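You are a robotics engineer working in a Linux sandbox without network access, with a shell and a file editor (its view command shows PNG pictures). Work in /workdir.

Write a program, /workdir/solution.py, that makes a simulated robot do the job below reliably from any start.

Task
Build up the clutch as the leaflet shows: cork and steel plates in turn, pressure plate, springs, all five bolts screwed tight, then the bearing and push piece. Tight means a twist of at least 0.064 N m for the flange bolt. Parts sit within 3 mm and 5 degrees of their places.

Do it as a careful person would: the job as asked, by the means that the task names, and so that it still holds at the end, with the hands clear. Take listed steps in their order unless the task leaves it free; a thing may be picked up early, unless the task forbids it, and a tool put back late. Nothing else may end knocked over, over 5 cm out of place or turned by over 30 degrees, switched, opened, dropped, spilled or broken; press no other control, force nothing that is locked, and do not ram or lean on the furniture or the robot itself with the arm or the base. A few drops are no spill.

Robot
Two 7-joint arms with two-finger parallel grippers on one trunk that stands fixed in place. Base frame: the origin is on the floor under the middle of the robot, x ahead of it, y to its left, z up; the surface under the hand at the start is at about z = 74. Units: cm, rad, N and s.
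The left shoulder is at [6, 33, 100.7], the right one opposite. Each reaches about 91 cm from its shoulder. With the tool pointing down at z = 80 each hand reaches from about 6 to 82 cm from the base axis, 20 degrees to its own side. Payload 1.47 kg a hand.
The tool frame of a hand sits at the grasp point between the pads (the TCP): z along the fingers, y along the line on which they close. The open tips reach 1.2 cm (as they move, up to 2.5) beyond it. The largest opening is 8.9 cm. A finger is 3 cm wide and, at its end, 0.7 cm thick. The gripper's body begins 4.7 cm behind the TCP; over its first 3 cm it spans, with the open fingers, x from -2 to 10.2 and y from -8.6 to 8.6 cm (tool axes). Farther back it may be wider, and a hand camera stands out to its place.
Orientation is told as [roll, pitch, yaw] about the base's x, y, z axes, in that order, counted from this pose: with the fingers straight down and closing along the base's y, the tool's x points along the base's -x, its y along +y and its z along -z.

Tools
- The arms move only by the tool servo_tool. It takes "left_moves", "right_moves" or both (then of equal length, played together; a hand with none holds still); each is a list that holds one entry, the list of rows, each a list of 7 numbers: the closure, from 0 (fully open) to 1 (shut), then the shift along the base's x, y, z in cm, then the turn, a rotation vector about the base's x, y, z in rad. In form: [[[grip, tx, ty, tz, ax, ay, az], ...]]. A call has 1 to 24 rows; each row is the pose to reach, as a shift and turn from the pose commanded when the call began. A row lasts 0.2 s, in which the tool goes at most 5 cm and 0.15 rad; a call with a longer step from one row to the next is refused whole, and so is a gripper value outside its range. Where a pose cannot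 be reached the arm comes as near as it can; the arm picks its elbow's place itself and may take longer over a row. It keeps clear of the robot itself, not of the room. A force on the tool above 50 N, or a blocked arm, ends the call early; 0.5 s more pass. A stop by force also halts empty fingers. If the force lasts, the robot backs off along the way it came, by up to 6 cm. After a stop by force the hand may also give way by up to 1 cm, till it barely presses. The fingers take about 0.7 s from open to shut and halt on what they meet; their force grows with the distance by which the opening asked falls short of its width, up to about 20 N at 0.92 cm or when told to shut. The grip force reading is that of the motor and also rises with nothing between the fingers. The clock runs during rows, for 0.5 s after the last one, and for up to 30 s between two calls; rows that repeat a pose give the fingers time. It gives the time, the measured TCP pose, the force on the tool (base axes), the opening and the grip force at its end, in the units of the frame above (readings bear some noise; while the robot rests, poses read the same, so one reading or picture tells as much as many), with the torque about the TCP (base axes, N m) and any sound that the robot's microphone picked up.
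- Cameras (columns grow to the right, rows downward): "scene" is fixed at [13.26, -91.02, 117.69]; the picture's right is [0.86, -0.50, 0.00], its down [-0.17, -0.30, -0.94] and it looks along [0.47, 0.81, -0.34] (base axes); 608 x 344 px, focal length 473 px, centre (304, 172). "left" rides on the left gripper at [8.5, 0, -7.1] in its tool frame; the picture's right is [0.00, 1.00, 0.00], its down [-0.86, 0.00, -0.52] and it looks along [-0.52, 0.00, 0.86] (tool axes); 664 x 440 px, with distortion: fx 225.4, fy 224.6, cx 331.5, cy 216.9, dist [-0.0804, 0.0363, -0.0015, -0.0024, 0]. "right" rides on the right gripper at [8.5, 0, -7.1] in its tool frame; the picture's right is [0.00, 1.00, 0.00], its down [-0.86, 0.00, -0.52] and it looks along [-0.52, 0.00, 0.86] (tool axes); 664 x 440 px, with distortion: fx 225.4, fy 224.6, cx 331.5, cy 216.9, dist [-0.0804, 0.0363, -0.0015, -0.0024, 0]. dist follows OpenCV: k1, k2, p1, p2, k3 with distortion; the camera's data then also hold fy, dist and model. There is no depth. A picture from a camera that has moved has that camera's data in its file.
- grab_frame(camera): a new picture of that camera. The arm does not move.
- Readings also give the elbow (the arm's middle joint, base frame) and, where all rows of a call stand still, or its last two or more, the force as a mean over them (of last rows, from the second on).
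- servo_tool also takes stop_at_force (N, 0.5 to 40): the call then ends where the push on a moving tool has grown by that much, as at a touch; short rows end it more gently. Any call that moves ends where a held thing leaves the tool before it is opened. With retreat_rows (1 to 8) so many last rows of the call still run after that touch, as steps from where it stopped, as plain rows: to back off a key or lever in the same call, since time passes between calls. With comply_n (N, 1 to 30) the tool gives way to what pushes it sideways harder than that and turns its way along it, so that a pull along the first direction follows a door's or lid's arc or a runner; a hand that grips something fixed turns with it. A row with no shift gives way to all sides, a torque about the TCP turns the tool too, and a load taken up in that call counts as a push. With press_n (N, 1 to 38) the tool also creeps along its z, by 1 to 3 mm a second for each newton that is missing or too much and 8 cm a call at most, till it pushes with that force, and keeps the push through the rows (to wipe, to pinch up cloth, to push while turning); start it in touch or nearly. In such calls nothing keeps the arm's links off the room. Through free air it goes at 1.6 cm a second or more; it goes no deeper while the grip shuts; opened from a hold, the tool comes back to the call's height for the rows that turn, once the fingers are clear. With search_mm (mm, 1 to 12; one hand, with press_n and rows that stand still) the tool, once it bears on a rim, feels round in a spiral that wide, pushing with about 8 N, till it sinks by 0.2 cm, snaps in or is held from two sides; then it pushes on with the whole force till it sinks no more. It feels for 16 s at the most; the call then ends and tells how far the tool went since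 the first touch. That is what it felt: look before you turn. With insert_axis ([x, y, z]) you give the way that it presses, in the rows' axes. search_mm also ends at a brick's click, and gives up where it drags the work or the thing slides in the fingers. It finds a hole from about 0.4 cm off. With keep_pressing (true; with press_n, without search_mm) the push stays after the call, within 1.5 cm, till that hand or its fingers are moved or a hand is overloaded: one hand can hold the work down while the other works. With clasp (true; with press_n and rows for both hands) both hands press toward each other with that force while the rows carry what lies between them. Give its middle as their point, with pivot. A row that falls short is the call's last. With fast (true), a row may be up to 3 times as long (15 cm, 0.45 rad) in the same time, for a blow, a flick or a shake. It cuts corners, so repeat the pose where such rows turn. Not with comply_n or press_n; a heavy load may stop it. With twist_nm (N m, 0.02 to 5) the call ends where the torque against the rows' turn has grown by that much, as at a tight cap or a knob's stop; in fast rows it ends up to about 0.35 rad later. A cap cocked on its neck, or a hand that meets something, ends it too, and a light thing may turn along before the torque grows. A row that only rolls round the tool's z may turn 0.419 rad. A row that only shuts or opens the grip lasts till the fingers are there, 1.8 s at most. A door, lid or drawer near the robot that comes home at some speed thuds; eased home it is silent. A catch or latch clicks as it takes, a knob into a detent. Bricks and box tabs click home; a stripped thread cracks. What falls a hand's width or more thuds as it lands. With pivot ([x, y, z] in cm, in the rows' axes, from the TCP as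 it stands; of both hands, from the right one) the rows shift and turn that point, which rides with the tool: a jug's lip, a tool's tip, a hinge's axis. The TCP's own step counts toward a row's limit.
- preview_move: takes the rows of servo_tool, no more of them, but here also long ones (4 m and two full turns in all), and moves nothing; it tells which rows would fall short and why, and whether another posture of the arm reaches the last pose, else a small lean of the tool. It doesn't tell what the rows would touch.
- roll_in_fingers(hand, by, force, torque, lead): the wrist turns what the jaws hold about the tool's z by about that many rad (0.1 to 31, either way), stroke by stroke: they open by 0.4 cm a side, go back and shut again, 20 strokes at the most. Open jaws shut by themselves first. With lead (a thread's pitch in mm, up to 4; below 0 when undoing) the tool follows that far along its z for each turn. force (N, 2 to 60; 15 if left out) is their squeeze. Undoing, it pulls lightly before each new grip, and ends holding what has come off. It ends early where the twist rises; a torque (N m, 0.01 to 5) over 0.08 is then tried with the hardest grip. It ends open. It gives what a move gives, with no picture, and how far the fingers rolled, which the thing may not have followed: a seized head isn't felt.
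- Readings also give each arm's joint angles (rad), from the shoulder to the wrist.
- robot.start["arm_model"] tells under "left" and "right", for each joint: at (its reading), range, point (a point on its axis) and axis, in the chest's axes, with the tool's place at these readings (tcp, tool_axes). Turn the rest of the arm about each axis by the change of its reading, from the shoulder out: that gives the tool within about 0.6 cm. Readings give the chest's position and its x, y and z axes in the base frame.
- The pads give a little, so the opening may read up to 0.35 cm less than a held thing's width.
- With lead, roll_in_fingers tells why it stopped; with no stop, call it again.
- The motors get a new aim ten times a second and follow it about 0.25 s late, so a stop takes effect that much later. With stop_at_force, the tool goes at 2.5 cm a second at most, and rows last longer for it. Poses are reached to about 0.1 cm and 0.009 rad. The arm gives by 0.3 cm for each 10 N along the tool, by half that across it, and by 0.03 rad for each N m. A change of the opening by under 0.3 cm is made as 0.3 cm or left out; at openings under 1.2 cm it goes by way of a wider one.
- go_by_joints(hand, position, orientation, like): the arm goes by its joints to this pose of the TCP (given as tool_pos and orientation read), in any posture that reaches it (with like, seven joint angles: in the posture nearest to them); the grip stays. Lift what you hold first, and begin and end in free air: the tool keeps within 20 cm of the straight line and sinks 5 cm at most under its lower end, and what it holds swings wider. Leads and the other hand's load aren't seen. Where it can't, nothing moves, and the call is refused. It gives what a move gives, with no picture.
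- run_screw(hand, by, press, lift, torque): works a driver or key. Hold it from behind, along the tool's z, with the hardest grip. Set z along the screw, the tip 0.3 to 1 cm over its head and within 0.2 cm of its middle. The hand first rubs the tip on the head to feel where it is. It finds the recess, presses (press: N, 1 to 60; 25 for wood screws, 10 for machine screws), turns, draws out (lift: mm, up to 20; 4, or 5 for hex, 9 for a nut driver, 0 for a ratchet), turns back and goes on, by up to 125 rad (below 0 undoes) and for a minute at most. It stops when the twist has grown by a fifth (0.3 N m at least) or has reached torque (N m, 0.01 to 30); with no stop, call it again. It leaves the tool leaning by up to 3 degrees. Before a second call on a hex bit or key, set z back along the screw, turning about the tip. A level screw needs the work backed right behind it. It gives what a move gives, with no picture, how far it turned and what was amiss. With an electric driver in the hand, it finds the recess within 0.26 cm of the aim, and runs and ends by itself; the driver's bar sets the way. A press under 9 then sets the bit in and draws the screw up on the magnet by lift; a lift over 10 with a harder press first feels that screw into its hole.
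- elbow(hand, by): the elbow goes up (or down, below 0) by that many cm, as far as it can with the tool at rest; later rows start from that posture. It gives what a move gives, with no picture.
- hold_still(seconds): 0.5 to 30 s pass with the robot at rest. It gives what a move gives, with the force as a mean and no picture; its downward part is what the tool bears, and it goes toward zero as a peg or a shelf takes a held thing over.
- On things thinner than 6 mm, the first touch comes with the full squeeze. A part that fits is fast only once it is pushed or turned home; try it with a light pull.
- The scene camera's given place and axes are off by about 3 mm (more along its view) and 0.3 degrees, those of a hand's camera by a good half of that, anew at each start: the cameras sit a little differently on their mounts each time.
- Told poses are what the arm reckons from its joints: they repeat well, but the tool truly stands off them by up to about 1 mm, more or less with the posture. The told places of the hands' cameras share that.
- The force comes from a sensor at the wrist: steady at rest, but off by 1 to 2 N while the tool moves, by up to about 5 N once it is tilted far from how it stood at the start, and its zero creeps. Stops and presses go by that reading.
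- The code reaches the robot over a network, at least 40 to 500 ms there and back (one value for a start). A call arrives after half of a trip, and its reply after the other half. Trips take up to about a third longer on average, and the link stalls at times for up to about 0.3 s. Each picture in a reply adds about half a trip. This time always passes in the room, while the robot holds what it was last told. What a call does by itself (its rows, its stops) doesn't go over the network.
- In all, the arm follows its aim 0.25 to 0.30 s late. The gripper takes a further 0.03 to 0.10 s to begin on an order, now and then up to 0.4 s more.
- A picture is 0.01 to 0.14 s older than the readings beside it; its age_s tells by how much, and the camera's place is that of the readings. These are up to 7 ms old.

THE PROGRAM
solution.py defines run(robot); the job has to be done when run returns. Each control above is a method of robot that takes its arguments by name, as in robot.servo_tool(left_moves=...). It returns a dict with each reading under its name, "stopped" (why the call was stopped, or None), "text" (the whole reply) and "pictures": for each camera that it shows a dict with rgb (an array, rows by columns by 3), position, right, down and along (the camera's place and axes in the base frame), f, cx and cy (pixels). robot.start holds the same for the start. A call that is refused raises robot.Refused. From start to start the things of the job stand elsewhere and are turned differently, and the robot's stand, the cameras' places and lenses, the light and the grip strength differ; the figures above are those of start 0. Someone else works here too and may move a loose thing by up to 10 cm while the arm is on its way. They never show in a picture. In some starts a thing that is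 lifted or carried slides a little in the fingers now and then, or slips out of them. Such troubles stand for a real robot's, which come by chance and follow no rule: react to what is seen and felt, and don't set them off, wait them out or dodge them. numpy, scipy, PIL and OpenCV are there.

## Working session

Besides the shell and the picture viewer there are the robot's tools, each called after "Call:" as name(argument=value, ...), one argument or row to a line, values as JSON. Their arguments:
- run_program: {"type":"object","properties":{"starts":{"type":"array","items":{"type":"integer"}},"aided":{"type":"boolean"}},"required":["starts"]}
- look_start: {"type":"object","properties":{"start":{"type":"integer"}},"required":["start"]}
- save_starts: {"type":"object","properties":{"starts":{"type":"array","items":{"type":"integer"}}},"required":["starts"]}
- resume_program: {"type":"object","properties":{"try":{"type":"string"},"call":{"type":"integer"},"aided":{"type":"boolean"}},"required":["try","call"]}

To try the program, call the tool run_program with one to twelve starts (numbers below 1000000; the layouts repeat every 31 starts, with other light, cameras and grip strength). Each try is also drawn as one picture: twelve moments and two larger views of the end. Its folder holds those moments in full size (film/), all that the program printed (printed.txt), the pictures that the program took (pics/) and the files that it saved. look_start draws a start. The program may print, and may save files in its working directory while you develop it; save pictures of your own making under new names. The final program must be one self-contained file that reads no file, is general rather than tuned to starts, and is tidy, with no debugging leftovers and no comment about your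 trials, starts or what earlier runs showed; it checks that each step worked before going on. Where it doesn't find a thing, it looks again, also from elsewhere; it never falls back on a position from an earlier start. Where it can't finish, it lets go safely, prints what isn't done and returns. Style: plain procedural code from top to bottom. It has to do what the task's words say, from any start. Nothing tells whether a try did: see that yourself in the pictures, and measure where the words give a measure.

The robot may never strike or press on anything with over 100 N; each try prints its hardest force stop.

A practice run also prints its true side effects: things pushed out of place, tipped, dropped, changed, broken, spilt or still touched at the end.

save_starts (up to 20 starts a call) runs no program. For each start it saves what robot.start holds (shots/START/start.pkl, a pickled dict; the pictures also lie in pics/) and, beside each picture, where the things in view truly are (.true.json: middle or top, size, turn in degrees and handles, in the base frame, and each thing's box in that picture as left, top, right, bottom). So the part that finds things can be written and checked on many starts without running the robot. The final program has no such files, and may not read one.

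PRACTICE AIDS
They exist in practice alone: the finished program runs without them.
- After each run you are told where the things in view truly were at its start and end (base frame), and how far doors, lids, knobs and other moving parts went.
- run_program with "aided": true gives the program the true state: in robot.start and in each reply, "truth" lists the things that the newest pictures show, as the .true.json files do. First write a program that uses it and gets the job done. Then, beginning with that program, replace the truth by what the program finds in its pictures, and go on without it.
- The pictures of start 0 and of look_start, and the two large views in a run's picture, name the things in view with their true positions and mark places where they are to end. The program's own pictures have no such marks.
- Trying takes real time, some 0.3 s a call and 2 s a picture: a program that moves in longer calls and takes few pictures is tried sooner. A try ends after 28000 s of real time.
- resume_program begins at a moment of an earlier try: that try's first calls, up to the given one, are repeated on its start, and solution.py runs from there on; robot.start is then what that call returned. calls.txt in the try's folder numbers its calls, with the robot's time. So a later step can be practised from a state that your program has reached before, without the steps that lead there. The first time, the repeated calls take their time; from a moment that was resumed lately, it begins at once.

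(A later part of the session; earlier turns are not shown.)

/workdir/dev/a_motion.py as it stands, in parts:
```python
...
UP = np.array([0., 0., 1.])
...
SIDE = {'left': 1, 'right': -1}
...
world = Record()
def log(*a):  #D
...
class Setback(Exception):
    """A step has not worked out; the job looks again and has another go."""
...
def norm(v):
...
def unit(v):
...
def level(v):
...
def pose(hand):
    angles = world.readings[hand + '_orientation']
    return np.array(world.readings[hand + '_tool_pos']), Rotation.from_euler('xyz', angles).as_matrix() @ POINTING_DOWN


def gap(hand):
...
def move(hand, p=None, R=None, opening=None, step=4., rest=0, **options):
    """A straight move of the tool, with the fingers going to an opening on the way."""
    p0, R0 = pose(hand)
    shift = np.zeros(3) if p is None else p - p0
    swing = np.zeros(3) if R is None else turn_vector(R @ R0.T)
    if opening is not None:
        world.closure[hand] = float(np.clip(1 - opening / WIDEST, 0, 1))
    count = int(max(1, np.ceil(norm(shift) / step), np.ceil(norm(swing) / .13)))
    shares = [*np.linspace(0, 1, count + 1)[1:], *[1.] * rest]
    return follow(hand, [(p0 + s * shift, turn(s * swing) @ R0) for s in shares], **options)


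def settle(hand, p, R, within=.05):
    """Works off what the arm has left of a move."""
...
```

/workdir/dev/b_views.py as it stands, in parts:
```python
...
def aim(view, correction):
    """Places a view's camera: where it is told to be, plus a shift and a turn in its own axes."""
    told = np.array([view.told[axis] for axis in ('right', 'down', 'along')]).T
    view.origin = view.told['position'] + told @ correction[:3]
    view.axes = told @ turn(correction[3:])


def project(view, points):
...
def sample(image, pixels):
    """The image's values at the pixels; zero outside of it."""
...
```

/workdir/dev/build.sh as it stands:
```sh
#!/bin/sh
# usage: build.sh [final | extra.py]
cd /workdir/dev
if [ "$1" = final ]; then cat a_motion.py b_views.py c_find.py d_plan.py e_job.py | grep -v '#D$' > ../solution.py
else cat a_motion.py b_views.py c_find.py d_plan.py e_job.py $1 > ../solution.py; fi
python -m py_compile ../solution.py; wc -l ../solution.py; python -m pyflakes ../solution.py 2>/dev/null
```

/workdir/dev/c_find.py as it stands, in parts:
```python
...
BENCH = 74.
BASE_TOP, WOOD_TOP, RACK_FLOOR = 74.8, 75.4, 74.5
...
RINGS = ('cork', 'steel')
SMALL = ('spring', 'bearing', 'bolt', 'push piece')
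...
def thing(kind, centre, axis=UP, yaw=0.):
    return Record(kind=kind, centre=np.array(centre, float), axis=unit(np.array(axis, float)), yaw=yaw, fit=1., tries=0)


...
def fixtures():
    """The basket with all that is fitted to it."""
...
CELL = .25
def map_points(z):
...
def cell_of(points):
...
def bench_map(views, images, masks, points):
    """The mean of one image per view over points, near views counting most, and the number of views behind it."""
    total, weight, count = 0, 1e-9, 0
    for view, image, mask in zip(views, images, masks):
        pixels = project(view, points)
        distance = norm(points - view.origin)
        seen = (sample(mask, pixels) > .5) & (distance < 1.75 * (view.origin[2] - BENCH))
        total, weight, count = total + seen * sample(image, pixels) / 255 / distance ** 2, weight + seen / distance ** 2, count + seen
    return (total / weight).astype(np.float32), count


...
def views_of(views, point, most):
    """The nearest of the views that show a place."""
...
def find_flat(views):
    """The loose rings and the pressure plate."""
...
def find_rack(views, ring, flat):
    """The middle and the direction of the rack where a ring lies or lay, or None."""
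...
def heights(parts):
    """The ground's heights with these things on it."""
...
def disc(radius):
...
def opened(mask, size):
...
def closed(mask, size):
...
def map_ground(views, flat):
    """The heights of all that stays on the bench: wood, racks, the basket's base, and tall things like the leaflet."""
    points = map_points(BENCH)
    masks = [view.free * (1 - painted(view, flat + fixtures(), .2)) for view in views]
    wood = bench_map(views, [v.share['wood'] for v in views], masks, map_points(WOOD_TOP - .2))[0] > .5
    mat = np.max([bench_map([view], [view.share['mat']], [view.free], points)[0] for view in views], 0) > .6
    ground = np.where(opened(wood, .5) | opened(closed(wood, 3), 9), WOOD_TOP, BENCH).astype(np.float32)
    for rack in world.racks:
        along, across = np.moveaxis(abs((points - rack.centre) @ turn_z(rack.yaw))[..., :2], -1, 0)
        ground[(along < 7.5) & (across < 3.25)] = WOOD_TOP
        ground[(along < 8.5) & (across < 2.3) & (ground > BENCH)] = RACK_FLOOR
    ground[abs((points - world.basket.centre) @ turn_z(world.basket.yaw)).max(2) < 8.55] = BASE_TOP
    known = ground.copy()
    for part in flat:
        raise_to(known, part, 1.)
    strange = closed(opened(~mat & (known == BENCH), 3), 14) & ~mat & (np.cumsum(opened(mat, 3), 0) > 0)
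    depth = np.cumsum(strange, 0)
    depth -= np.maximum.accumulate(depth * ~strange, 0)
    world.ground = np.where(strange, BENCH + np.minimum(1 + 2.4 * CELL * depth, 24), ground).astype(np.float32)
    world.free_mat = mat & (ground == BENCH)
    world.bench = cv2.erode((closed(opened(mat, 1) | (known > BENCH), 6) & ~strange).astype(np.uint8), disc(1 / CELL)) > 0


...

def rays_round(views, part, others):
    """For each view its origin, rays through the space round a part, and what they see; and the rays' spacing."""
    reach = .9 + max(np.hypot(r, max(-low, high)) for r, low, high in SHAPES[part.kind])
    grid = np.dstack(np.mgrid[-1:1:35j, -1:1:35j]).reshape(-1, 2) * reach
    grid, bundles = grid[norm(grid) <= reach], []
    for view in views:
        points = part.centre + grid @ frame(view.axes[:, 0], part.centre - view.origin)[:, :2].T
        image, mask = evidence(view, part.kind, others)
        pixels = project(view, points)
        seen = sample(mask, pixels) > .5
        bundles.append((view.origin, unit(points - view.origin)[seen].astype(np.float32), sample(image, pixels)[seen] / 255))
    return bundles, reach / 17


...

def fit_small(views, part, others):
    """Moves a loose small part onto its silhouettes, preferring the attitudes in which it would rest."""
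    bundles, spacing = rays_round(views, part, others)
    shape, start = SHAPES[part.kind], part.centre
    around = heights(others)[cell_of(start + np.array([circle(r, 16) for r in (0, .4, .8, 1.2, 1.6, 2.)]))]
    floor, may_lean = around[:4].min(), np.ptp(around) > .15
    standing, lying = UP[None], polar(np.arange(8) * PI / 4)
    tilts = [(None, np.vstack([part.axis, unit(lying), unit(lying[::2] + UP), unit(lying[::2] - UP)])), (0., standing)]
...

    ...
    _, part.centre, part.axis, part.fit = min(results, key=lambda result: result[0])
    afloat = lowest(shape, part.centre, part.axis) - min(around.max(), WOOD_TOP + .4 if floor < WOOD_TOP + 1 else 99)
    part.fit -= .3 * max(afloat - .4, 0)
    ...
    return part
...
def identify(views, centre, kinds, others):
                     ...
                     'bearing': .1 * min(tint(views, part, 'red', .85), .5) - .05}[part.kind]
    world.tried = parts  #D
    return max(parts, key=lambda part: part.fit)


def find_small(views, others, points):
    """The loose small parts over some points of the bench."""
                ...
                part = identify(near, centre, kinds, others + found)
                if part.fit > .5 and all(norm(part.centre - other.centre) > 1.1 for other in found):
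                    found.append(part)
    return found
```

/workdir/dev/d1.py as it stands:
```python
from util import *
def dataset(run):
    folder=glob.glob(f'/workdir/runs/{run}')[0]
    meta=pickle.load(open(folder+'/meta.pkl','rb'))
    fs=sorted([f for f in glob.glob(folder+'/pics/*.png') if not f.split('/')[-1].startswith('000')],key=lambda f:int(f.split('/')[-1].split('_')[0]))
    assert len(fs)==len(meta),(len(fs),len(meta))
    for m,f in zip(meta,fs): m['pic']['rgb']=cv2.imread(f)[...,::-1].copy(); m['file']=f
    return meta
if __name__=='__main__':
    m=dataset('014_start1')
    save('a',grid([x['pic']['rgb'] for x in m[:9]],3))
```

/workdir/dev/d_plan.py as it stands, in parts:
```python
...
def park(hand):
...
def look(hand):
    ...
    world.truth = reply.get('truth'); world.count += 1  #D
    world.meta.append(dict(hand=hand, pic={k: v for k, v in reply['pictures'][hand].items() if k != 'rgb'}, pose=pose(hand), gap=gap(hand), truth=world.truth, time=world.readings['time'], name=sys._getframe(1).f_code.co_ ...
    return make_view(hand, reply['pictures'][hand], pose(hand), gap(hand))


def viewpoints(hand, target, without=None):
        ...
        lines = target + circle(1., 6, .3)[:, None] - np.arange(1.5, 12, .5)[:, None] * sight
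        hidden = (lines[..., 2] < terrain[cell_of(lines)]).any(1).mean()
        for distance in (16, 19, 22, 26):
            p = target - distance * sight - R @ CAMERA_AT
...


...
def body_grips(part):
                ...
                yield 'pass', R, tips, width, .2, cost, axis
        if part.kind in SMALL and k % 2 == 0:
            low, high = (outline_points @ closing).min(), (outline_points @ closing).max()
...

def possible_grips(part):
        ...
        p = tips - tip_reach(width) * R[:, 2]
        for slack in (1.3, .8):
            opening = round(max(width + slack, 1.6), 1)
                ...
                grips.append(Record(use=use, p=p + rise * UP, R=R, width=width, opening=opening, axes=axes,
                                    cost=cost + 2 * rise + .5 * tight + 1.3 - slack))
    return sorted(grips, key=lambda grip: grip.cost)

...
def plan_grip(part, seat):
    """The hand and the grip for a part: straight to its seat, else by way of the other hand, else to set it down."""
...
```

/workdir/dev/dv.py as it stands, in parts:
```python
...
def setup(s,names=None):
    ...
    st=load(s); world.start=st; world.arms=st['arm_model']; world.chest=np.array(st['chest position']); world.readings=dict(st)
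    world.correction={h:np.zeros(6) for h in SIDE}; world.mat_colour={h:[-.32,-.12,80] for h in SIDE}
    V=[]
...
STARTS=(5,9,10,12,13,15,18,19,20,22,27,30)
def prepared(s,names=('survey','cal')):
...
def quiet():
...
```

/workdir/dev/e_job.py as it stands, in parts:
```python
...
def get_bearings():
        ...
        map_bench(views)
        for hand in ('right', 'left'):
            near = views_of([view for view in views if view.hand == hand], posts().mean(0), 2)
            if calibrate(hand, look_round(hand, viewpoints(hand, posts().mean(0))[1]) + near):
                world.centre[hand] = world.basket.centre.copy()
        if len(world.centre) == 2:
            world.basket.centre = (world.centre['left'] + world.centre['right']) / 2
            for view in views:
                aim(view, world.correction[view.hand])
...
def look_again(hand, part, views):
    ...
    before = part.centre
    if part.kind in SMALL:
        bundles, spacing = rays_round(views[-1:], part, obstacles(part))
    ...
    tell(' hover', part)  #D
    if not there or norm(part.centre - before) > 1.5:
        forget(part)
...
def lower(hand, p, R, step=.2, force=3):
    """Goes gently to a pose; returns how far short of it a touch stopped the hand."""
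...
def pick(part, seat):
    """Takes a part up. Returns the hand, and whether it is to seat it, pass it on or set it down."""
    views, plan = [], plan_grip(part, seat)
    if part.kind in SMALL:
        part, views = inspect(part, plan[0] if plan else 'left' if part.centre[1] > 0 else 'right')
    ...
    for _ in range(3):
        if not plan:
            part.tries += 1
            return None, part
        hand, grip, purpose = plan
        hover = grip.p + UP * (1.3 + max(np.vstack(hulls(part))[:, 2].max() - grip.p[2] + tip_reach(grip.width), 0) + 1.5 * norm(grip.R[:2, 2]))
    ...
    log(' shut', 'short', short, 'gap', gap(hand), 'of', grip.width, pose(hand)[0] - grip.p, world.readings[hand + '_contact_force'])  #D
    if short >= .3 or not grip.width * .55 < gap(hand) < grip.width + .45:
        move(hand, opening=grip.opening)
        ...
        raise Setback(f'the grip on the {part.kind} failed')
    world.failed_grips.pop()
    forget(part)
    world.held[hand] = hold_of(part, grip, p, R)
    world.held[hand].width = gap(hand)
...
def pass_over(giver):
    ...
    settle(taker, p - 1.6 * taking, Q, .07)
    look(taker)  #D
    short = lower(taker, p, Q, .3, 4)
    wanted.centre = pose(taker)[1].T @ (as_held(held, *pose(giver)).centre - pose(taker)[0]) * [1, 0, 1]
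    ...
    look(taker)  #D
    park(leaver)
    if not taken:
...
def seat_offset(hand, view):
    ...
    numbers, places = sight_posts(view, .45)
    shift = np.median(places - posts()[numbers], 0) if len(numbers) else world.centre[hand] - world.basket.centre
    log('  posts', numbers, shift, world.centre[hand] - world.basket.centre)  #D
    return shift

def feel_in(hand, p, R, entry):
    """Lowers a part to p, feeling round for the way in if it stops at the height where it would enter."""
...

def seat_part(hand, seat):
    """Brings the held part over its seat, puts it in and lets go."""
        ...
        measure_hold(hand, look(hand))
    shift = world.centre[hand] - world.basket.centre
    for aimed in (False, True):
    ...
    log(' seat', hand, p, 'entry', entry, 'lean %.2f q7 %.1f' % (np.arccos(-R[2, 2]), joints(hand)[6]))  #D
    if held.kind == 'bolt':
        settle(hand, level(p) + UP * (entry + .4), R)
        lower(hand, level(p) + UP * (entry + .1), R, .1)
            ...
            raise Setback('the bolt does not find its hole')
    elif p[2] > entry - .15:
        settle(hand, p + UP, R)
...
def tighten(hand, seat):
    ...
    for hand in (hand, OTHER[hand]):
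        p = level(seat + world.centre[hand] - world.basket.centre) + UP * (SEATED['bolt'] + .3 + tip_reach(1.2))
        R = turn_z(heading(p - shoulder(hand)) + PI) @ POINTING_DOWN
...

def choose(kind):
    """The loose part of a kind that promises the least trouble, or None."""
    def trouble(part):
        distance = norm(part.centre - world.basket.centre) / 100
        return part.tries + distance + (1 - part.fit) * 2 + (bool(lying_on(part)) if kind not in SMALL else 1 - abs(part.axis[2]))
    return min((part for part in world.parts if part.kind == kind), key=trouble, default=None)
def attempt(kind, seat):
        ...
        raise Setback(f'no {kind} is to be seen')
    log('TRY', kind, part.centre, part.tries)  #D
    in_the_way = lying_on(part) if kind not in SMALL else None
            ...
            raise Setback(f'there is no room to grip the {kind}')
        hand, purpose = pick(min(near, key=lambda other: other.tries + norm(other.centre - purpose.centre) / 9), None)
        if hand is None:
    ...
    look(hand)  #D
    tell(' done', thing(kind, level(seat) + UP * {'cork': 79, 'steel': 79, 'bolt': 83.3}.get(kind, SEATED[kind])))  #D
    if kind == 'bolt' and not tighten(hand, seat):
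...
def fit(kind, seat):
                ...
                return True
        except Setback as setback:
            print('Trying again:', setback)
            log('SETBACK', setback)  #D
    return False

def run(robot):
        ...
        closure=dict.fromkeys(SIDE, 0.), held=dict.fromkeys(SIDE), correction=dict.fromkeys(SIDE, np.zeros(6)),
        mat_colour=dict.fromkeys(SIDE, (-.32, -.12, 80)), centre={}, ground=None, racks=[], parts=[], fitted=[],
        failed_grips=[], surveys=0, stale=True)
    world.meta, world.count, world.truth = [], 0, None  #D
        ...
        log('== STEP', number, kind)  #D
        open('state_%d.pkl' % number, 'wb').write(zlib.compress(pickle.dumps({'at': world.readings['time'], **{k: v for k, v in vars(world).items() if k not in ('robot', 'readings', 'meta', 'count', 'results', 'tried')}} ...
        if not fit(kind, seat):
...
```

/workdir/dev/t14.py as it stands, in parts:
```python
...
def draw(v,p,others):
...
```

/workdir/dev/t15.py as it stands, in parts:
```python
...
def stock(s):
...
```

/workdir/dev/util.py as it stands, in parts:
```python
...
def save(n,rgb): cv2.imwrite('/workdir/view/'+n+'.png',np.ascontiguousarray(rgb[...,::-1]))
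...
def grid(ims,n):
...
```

View /workdir/view/a.png

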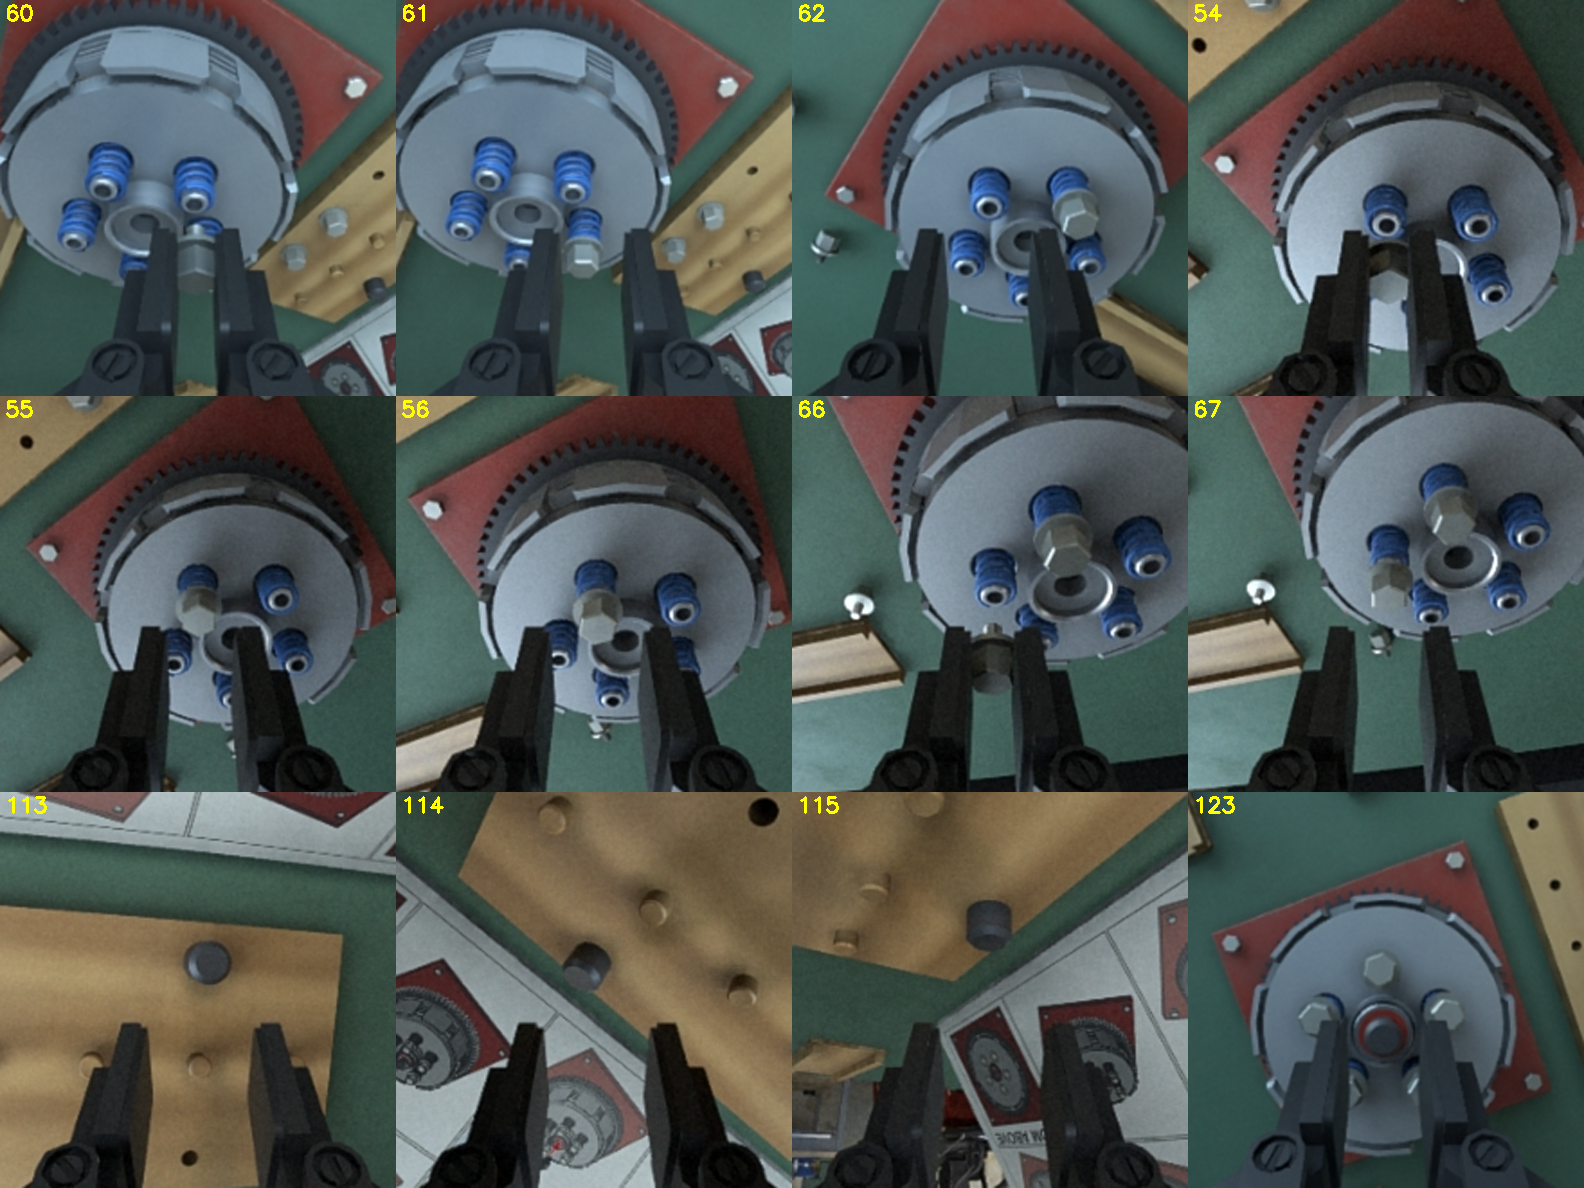

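```bash
cd /workdir/dev; cp -r /workdir/dev /workdir/dev_backup1; python - <<'E'
def sub(f,a,b,n=1):
    s=open(f).read(); assert s.count(a)>=1,(f,a); open(f,'w').write(s.replace(a,b) if n==0 else s.replace(a,b,n))
A,B,C,D,J='a_motion.py','b_views.py','c_find.py','d_plan.py','e_job.py'
# common frame
sub(A,"""    return np.array(world.readings[hand + '_tool_pos']), Rotation""","""    return world.readings[hand + '_tool_pos'] - world.offset[hand], Rotation""")
sub(B,"view.origin = view.told['position'] + told @ correction[:3]","view.origin = view.told['position'] - world.offset[view.hand] + told @ correction[:3]")
sub(J,"""        for hand in ('right', 'left'):
            near""","""        centres = {}
        for hand in ('right', 'left'):
            near""")
sub(J,"world.centre[hand] = world.basket.centre.copy()","centres[hand] = world.basket.centre.copy()")
sub(J,"""        if len(world.centre) == 2:
            world.basket.centre = (world.centre['left'] + world.centre['right']) / 2
""","""        if len(centres) == 2:
            world.basket.centre = (centres['left'] + centres['right']) / 2
            world.offset = {hand: centre - world.basket.centre for hand, centre in centres.items()}
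""")
sub(J,"if len(numbers) else world.centre[hand] - world.basket.centre","if len(numbers) > 1 else np.zeros(3)")
sub(J,"log('  posts', numbers, shift, world.centre[hand] - world.basket.centre)","log('  posts', numbers, shift)")
sub(J,"shift = world.centre[hand] - world.basket.centre","shift = np.zeros(3)")
sub(J,"level(seat + world.centre[hand] - world.basket.centre)","level(seat)")
sub(J,"centre={}, ground=None","offset=dict.fromkeys(SIDE, np.zeros(3)), ground=None")
sub('dv.py',"world.correction={h:np.zeros(6) for h in SIDE};","world.correction={h:np.zeros(6) for h in SIDE}; world.offset={h:np.zeros(3) for h in SIDE};")
# backgrounds
sub(C,"""        pixels = project(view, points)
        seen = sample(mask, pixels) > .5
        bundles.append((view.origin, unit(points - view.origin)[seen].astype(np.float32), sample(image, pixels)[seen] / 255))
""","""        pixels, rays = project(view, points), unit(points - view.origin)
        values = sample(image, pixels) / 255
        seen = (sample(mask, pixels) > .5) & (plain_behind(points, rays) | (values < .5) | (part.kind == 'spring'))
        bundles.append((view.origin, rays[seen].astype(np.float32), values[seen]))
""")
sub(C,'''def rays_round(views''','''def plain_behind(points, rays):
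    """Whether rays through these points end on the bench, rather than on the leaflet or beyond the edge."""
    return world.bench[cell_of(points + rays * (BENCH - points[..., 2:]) / np.minimum(rays[..., 2:], -.1))]


def rays_round(views''')
sub(C,"world.bench = cv2.erode((closed(opened(mat, 1) | (known > BENCH), 6) & ~strange).astype(np.uint8), disc(1 / CELL)) > 0",
      "world.bench = cv2.erode((closed(opened(mat, 1) | (known > BENCH), 6) & ~strange).astype(np.uint8), disc(.75 / CELL)) > 0")
sub(D,"""        hidden = (lines[..., 2] < terrain[cell_of(lines)]).any(1).mean()
""","""        hidden = ((lines[..., 2] < terrain[cell_of(lines)]).any(1) | ~plain_behind(lines[:, 0], sight)).mean()
""")
sub(C,"""                if part.fit > .5 and all(norm(part.centre - other.centre) > 1.1 for other in found):
""","""                apart = all(norm(part.centre - other.centre) > 1.1 for other in found)
                if part.fit > .5 and apart and part.centre[2] > heights(fixtures()[:1])[cell_of(part.centre)] - .2:
""")
# tries by place
sub(C,"yaw=yaw, fit=1., tries=0)","yaw=yaw, fit=1., inspected=False)")
sub(J,"""        if not plan:
            part.tries += 1
            return None, part
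""","""        if not plan:
            return None, part
""")
sub(J,"    part.tries += 1\n","")
sub(J,"""    views, plan = [], plan_grip(part, seat)
""","""    world.tried_at.append(part.centre)
    views, plan = [], plan_grip(part, seat)
""")
sub(J,"return part.tries + distance","return tries(part) + distance")
sub(J,"other.tries + norm","tries(other) + norm")
sub(J,"part.centre, part.tries)","part.centre, tries(part))")
sub(J,'''def choose(kind):''','''def tries(part):
    return sum(norm(level(part.centre - place)) < 2 for place in world.tried_at)


def choose(kind):''')
sub(J,"failed_grips=[],","failed_grips=[], tried_at=[],")
sub(J,"""    world.failed_grips.pop()
""","""    world.failed_grips.pop()
    world.tried_at.pop()
""")
# rough grips
sub(D,"if part.kind in SMALL and k % 2 == 0:","if part.kind in SMALL:")
sub(D,"for slack in (1.3, .8):","for slack in (1.3, .8, .55):")
sub(D,"""                                    cost=cost + 2 * rise + .5 * tight + 1.3 - slack))
""","""                                    cost=cost + 2 * rise + .5 * tight + 1.3 - slack + (slack < .6)))
                if not tight:
                    break
""")
sub(J,"not grip.width * .55 < gap(hand) < grip.width + .45:","not (.4 if grip.use == 'rough' else .6 * grip.width) < gap(hand) < grip.width + .45:")
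sub(J,"if not there or norm(part.centre - before) > 1.5:","if not there or part.fit < .5 or norm(part.centre - before) > 1.5:")
# feel_in
s=open(J).read()
a=s.index("def feel_in("); b=s.index("def seat_part(")
s=s[:a]+'''def poke(hand, p, R, start):
    """Lowers the tool straight down from a height toward p; returns where a touch or the end of the way finds it."""
    if pose(hand)[0][2] < start - .1:
        move(hand, level(pose(hand)[0]) + UP * start)
    settle(hand, level(p) + UP * start, R, .04)
    lower(hand, p, R, .15, 2.5)
    return pose(hand)[0]


def feel_in(hand, p, R, entry):
    """Lowers a part to p. While it stops at the height where it would enter, tries the likeliest place not yet tried."""
    kind = world.held[hand].kind
    if kind == 'bolt':
        entry = poke(hand, p + .36 * R[:, 1] - .3 * UP, R, entry + .6)[2]
        log('  rim', entry - p[2] - .45)  #D
        p = level(p) + UP * (entry - .6)
    offsets = np.dstack([*np.mgrid[-.6:.61:.02, -.6:.61:.02], np.zeros((61, 61))])
    odds = (1 + ((offsets @ R[:, :2] / [.2, .14]) ** 2).sum(2)) ** -2.5
    for _ in range(24):
        offset = offsets[np.unravel_index(cv2.GaussianBlur(odds, (0, 0), 2.5).argmax(), odds.shape)]
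        reached = poke(hand, p + offset, R, entry + .45)
        log('  feel', (reached - p)[:2], 'depth', entry - reached[2], world.readings[hand + '_contact_force'])  #D
        if reached[2] < entry - min(.6, .42 * (entry - p[2])):
            return
        odds *= np.where(norm(offsets - level(reached - p)) < .1, .03, 1) * np.where(norm(offsets - offset) < .06, .4, 1)
    raise Setback(f'the {kind} does not go in')


'''+s[b:]
a=s.index("    if held.kind == 'bolt':\n        settle"); b=s.index("    elif p[2] > entry - .15:")
s=s[:a]+"    if p[2] > entry - .15:"+s[b+len("    elif p[2] > entry - .15:"):]
open(J,'w').write(s)
E
sed -i 's/world.tried = parts  #D/world.candidates = parts  #D/' c_find.py; sed -i "s/'results', 'tried')/'results', 'candidates')/" e_job.py; grep -n "world.tried\b" *.py; cat t15.py; cat t13.py
```

```text
from dv import *
import sys
quiet()
def stock(s):
    V,T=prepared(s); S=[v for v in V if v.name=='survey']
    F=find_flat(S)
    world.racks=[r for r in (find_rack(views_of(S,p.centre,3),p,F) for p in F if p.kind in RINGS) if r]
    map_ground(S,F); P=find_small(S,F+fixtures(),map_points(BENCH))
    return F,[p for p in P if p.fit>.58 and abs(p.centre[1]-world.basket.centre[1])<52]
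if __name__=='__main__':
  for s in (map(int,sys.argv[1:]) if sys.argv[1:] else STARTS):
    world.fitted=[]; world.failed_grips=[]
    F,P=stock(s); print('==',s,world.basket.centre[:2],len(world.racks))
    for h in SIDE: world.readings[h+'_tool_pos']=PARKED[h][0]
    for p in F+P:
        world.parts=F+P if any(p is f for f in F) else P
        t=time.time(); r=plan_grip(p,posts()[0] if p.kind in('spring','bolt') else world.basket.centre); t=time.time()-t
        print('%-7s'%p.kind[:6],np.round(p.centre-level(world.basket.centre),1),'t%d'%np.degrees(np.arccos(p.axis[2])),'f%.2f'%p.fit,r and (r[0][0],r[1].use,r[2],'lean %.2f cost %.1f'%(np.arccos(-r[1].R[2,2]),r[1].cost)),'%.1fs'%t)
from dv import *
from t14 import draw
import sys
quiet(); ims=[]
for s in (map(int,sys.argv[1:]) if sys.argv[1:] else STARTS):
    V,T=prepared(s); S=[v for v in V if v.name=='survey']
    F=find_flat(S)
    world.racks=[r for r in (find_rack(views_of(S,p.centre,3),p) for p in F if p.kind in RINGS) if r]
    map_ground(S,F); others=F+fixtures()
    t=time.time(); P=find_small(S,others,map_points(BENCH)); t=time.time()-t
    print(s,len(F),'%.0fs'%t,' | '.join(k[:3]+' '+' '.join('%d'%(100*p.fit)+('/%d'%(10*p.dark) if k!='spring' else '') for p in P if p.kind==k) for k in SMALL))
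    for tr in T:
        if tr['kind'] in SMALL:
            b=min(P,key=lambda p:norm(p.centre-tr['centre']))
            if b.kind!=tr['kind'] or norm(b.centre-tr['centre'])>.6: print('   MISS',tr['kind'],tr['centre'],tr['tilt'],b.kind,b.centre)
    for p in P:
        if (p.fit<.62 or p.kind=='bearing' and min(norm(p.centre-t['centre']) for t in T)>1) and views_of(S,p.centre,4):
            print('   low',len(ims)//2,p.kind,p.centre-level(world.basket.centre),round(p.fit,2),len(views_of(S,p.centre,4))); ims+=draw(views_of(S,p.centre,4)[0],p,others)
save('a',grid(ims[:96],12))
```

```bash
cd /workdir/dev; python - <<'E'
def sub(f,a,b,n=1):
    s=open(f).read(); assert s.count(a)>=1,(f,a); open(f,'w').write(s.replace(a,b) if n==0 else s.replace(a,b,n))
A,B,C,D,J='a_motion.py','b_views.py','c_find.py','d_plan.py','e_job.py'
sub(D,"correction=world.correction[hand]))","correction=world.correction[hand], offset=world.offset[hand]))")
sub(J,"""        except Setback as setback:
            print('Trying again:', setback)
            log('SETBACK', setback)  #D
""","""        except (Setback, world.robot.Refused) as setback:
            print('Trying again:', setback)
            log('SETBACK', setback)  #D
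        except Exception:  #D
            import traceback; log('CRASH', traceback.format_exc())  #D
""")
sub(J,"""            print('Trying again:', setback)
""","""            print('Trying again:', setback) if not globals().get('log') else 0  #D
""")
sub(J,"""    look(taker)  #D
    taken""","""    taken""")
sub(J,"""    look(taker)  #D
    park(leaver)""","""    park(leaver)""")
E
cat > t17.py <<'E'
from dv import *
from t15 import stock
quiet()
for s in STARTS:
    F,P=stock(s); print(s,len(F),' | '.join(k[:3]+' '+' '.join('%d'%(100*p.fit) for p in P if p.kind==k) for k in SMALL))
E
cat > t17.py <<'E'
from dv import *
quiet()
for s in STARTS:
    V,T=prepared(s); S=[v for v in V if v.name=='survey']
    F=find_flat(S)
    world.racks=[r for r in (find_rack(views_of(S,p.centre,3),p,F) for p in F if p.kind in RINGS) if r]
    map_ground(S,F); P=find_small(S,F+fixtures(),map_points(BENCH))
    print(s,len(F),' | '.join(k[:3]+' '+' '.join('%d'%(100*p.fit)+('' if p.axis[2]>.9 else '-' if p.axis[2]>-.7 else 'v') for p in P if p.kind==k) for k in SMALL))
E
time python t17.py; ./build.sh
```

```text
5 8 spr 86- 81 85 86 77- | bea 83 79- | bol 78- 79 76 79 79 | pus 71
9 8 spr 75- 86 83 80 75 | bea 77 57- | bol 73- 73- 75- 64 79 | pus 59
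10 9 spr 86 86 84 82 82 | bea 85- 61- 75- | bol 76- 71- 75 67 72 | pus 63
12 8 spr 84 81 82 79 85 | bea 85- 56- 53- | bol 77- 61- 64 57 64- | pus 67
13 8 spr 84 80 87 83 82 | bea 78- 54- 57- | bol 74 77- 75- 73 51- 73v | pus 57
15 8 spr 77- 88 80 86 79- | bea 81 52- 62- 52- | bol 79 69 75- 77 | pus 63 66-
18 8 spr 86 77- 87 83 73- | bea 66- 58- 64- 60- | bol 77 75- 74v 67- 79 57- 66- | pus 65
19 8 spr 84 87- 86 86 84 | bea 81- 59- 58- 53- | bol 80 77- 74- 63- 50- | pus 69 53-
20 8 spr 84 78 83 87 79 | bea 76 53- | bol 74- 76- 67- 70 73- 51v | pus 66
22 8 spr 86 83 77- 80 84 | bea 82 58- 52- | bol 74- 78- 77 71 74 53- | pus 76
27 8 spr 82- 80- 86- 83 79 | bea 81 | bol 77- 76- 79- 63- | pus 74- 77
30 8 spr 85- 87- 83- 87 79- | bea 81 66- 77- | bol 79- 77- 74- 76- 80 | pus 75
1545 ../solution.py
real	1m39.014s
user	1m42.644s
sys	0m1.248s
```

```bash
cd /workdir/dev; cat > t18.py <<'E'
from dv import *
from t14 import draw
import sys
quiet(); ims=[]
for s in map(int,sys.argv[1:]):
    V,T=prepared(s); S=[v for v in V if v.name=='survey']
    F=find_flat(S)
    world.racks=[r for r in (find_rack(views_of(S,p.centre,3),p,F) for p in F if p.kind in RINGS) if r]
    map_ground(S,F); P=find_small(S,F+fixtures(),map_points(BENCH))
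    for p in P:
        if (p.fit<.62 or p.kind=='bearing' and min(norm(p.centre-t['centre']) for t in T)>1) and views_of(S,p.centre,4):
            print(s,len(ims)//2,p.kind,p.centre-level(world.basket.centre),round(p.fit,2),len(views_of(S,p.centre,4))); ims+=draw(views_of(S,p.centre,4)[0],p,F+fixtures())
g=np.clip((world.ground-74)*20,0,255).astype(np.uint8); m=np.dstack([g,world.bench*120,world.free_mat*150]).astype(np.uint8)[::-1,::-1]
save('a',grid([grid(ims[:48],8),up(m,2)],1))
E
python t18.py 5 10 30 18
```

```text
5 0 bearing [32.01 22.48 77.59] 0.8 2
10 1 bearing [-1.47 72.37 75.35] 0.62 2
10 2 bearing [ 38.52 -18.97  75.39] 0.75 3
30 3 bearing [ 32.76 -21.99  77.63] 0.66 2
30 4 bearing [33.25 21.4  76.56] 0.77 2
18 5 bearing [23.19 61.95 75.26] 0.59 2
18 6 bolt [-16.23  31.04  76.44] 0.57 2
18 7 bearing [-17.81  30.79  75.77] 0.64 2
18 8 bearing [-12.53  26.74  76.88] 0.6 2
```

View /workdir/view/a.png

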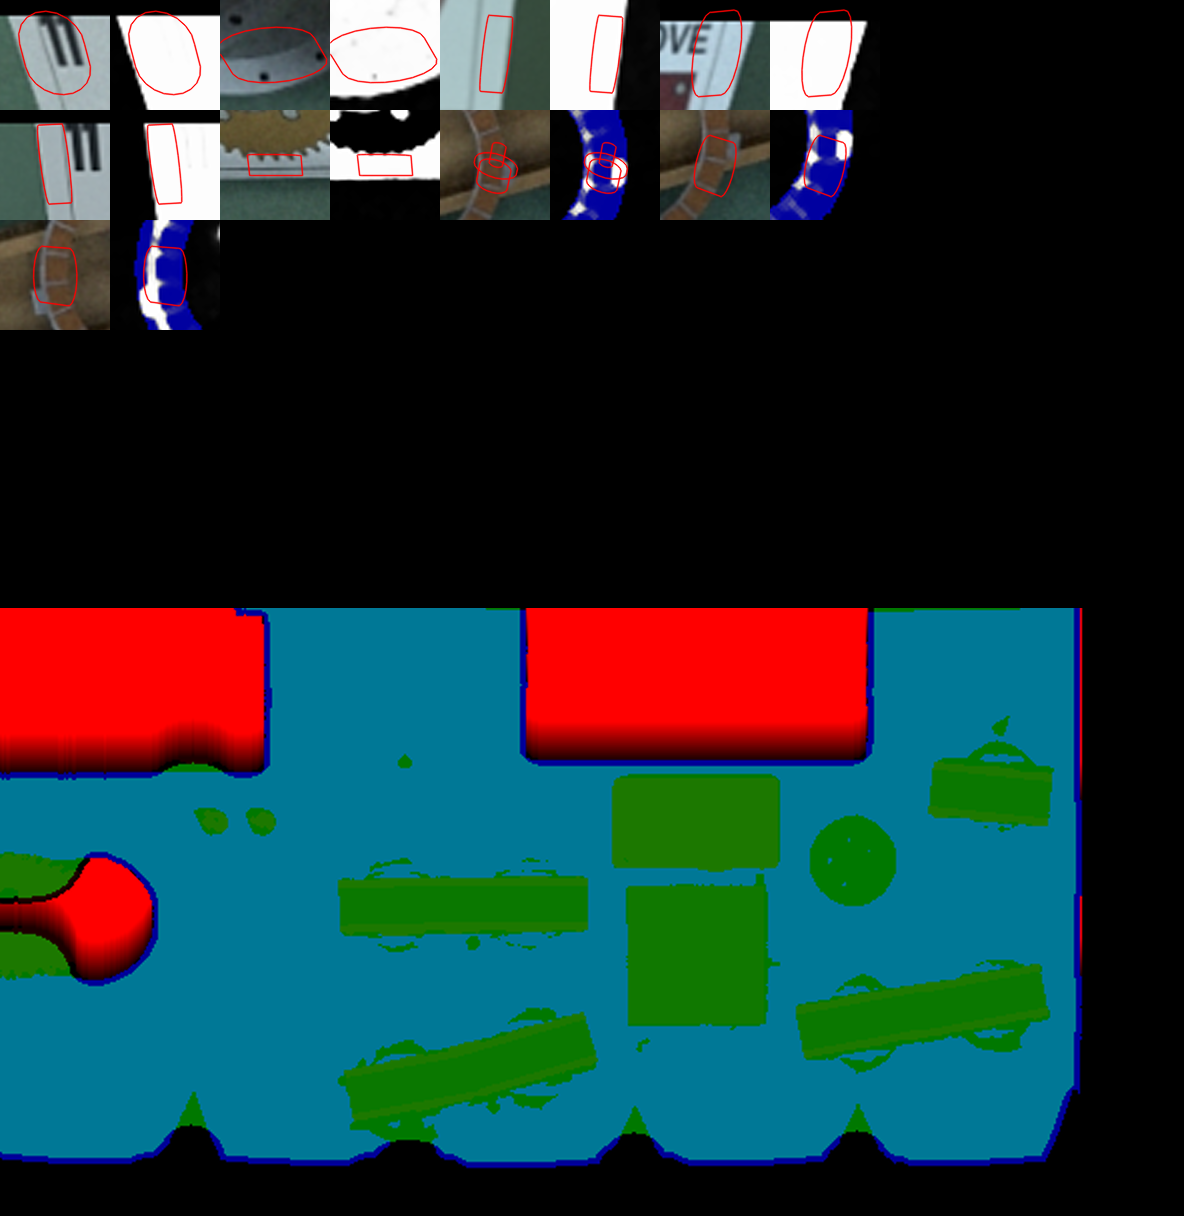

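```bash
cd /workdir/dev; python - <<'E'
def sub(f,a,b,n=1):
    s=open(f).read(); assert s.count(a)>=1,(f,a); open(f,'w').write(s.replace(a,b) if n==0 else s.replace(a,b,n))
A,B,C,D,J='a_motion.py','b_views.py','c_find.py','d_plan.py','e_job.py'
sub(C,"min(around.max(), WOOD_TOP + .4 if floor < WOOD_TOP + 1 else 99)","min(around.max(), 99 if on_basket(part) else WOOD_TOP + .4)")
sub(C,'''def fit_small(''','''def on_basket(part):
    return norm(level(part.centre - world.basket.centre)) < 7.3


def fit_small(''')
sub(C,"""                if part.fit > .5 and apart and part.centre[2] > heights(fixtures()[:1])[cell_of(part.centre)] - .2:
""","""                if part.fit > .5 and apart and not (on_basket(part) and part.centre[2] < 77.9):
""")
E
cat > sub.py <<'E'
def sub(f,a,b,n=1):
    s=open(f).read(); assert s.count(a)>=1,(f,a); open(f,'w').write(s.replace(a,b) if n==0 else s.replace(a,b,n))
def between(f,a,b,new):
    s=open(f).read(); i=s.index(a); j=s.index(b,i+1) if b else len(s); open(f,'w').write(s[:i]+new+s[j:])
A,B,C,D,J='a_motion.py','b_views.py','c_find.py','d_plan.py','e_job.py'
E
./build.sh
```

```text
1549 ../solution.py
```

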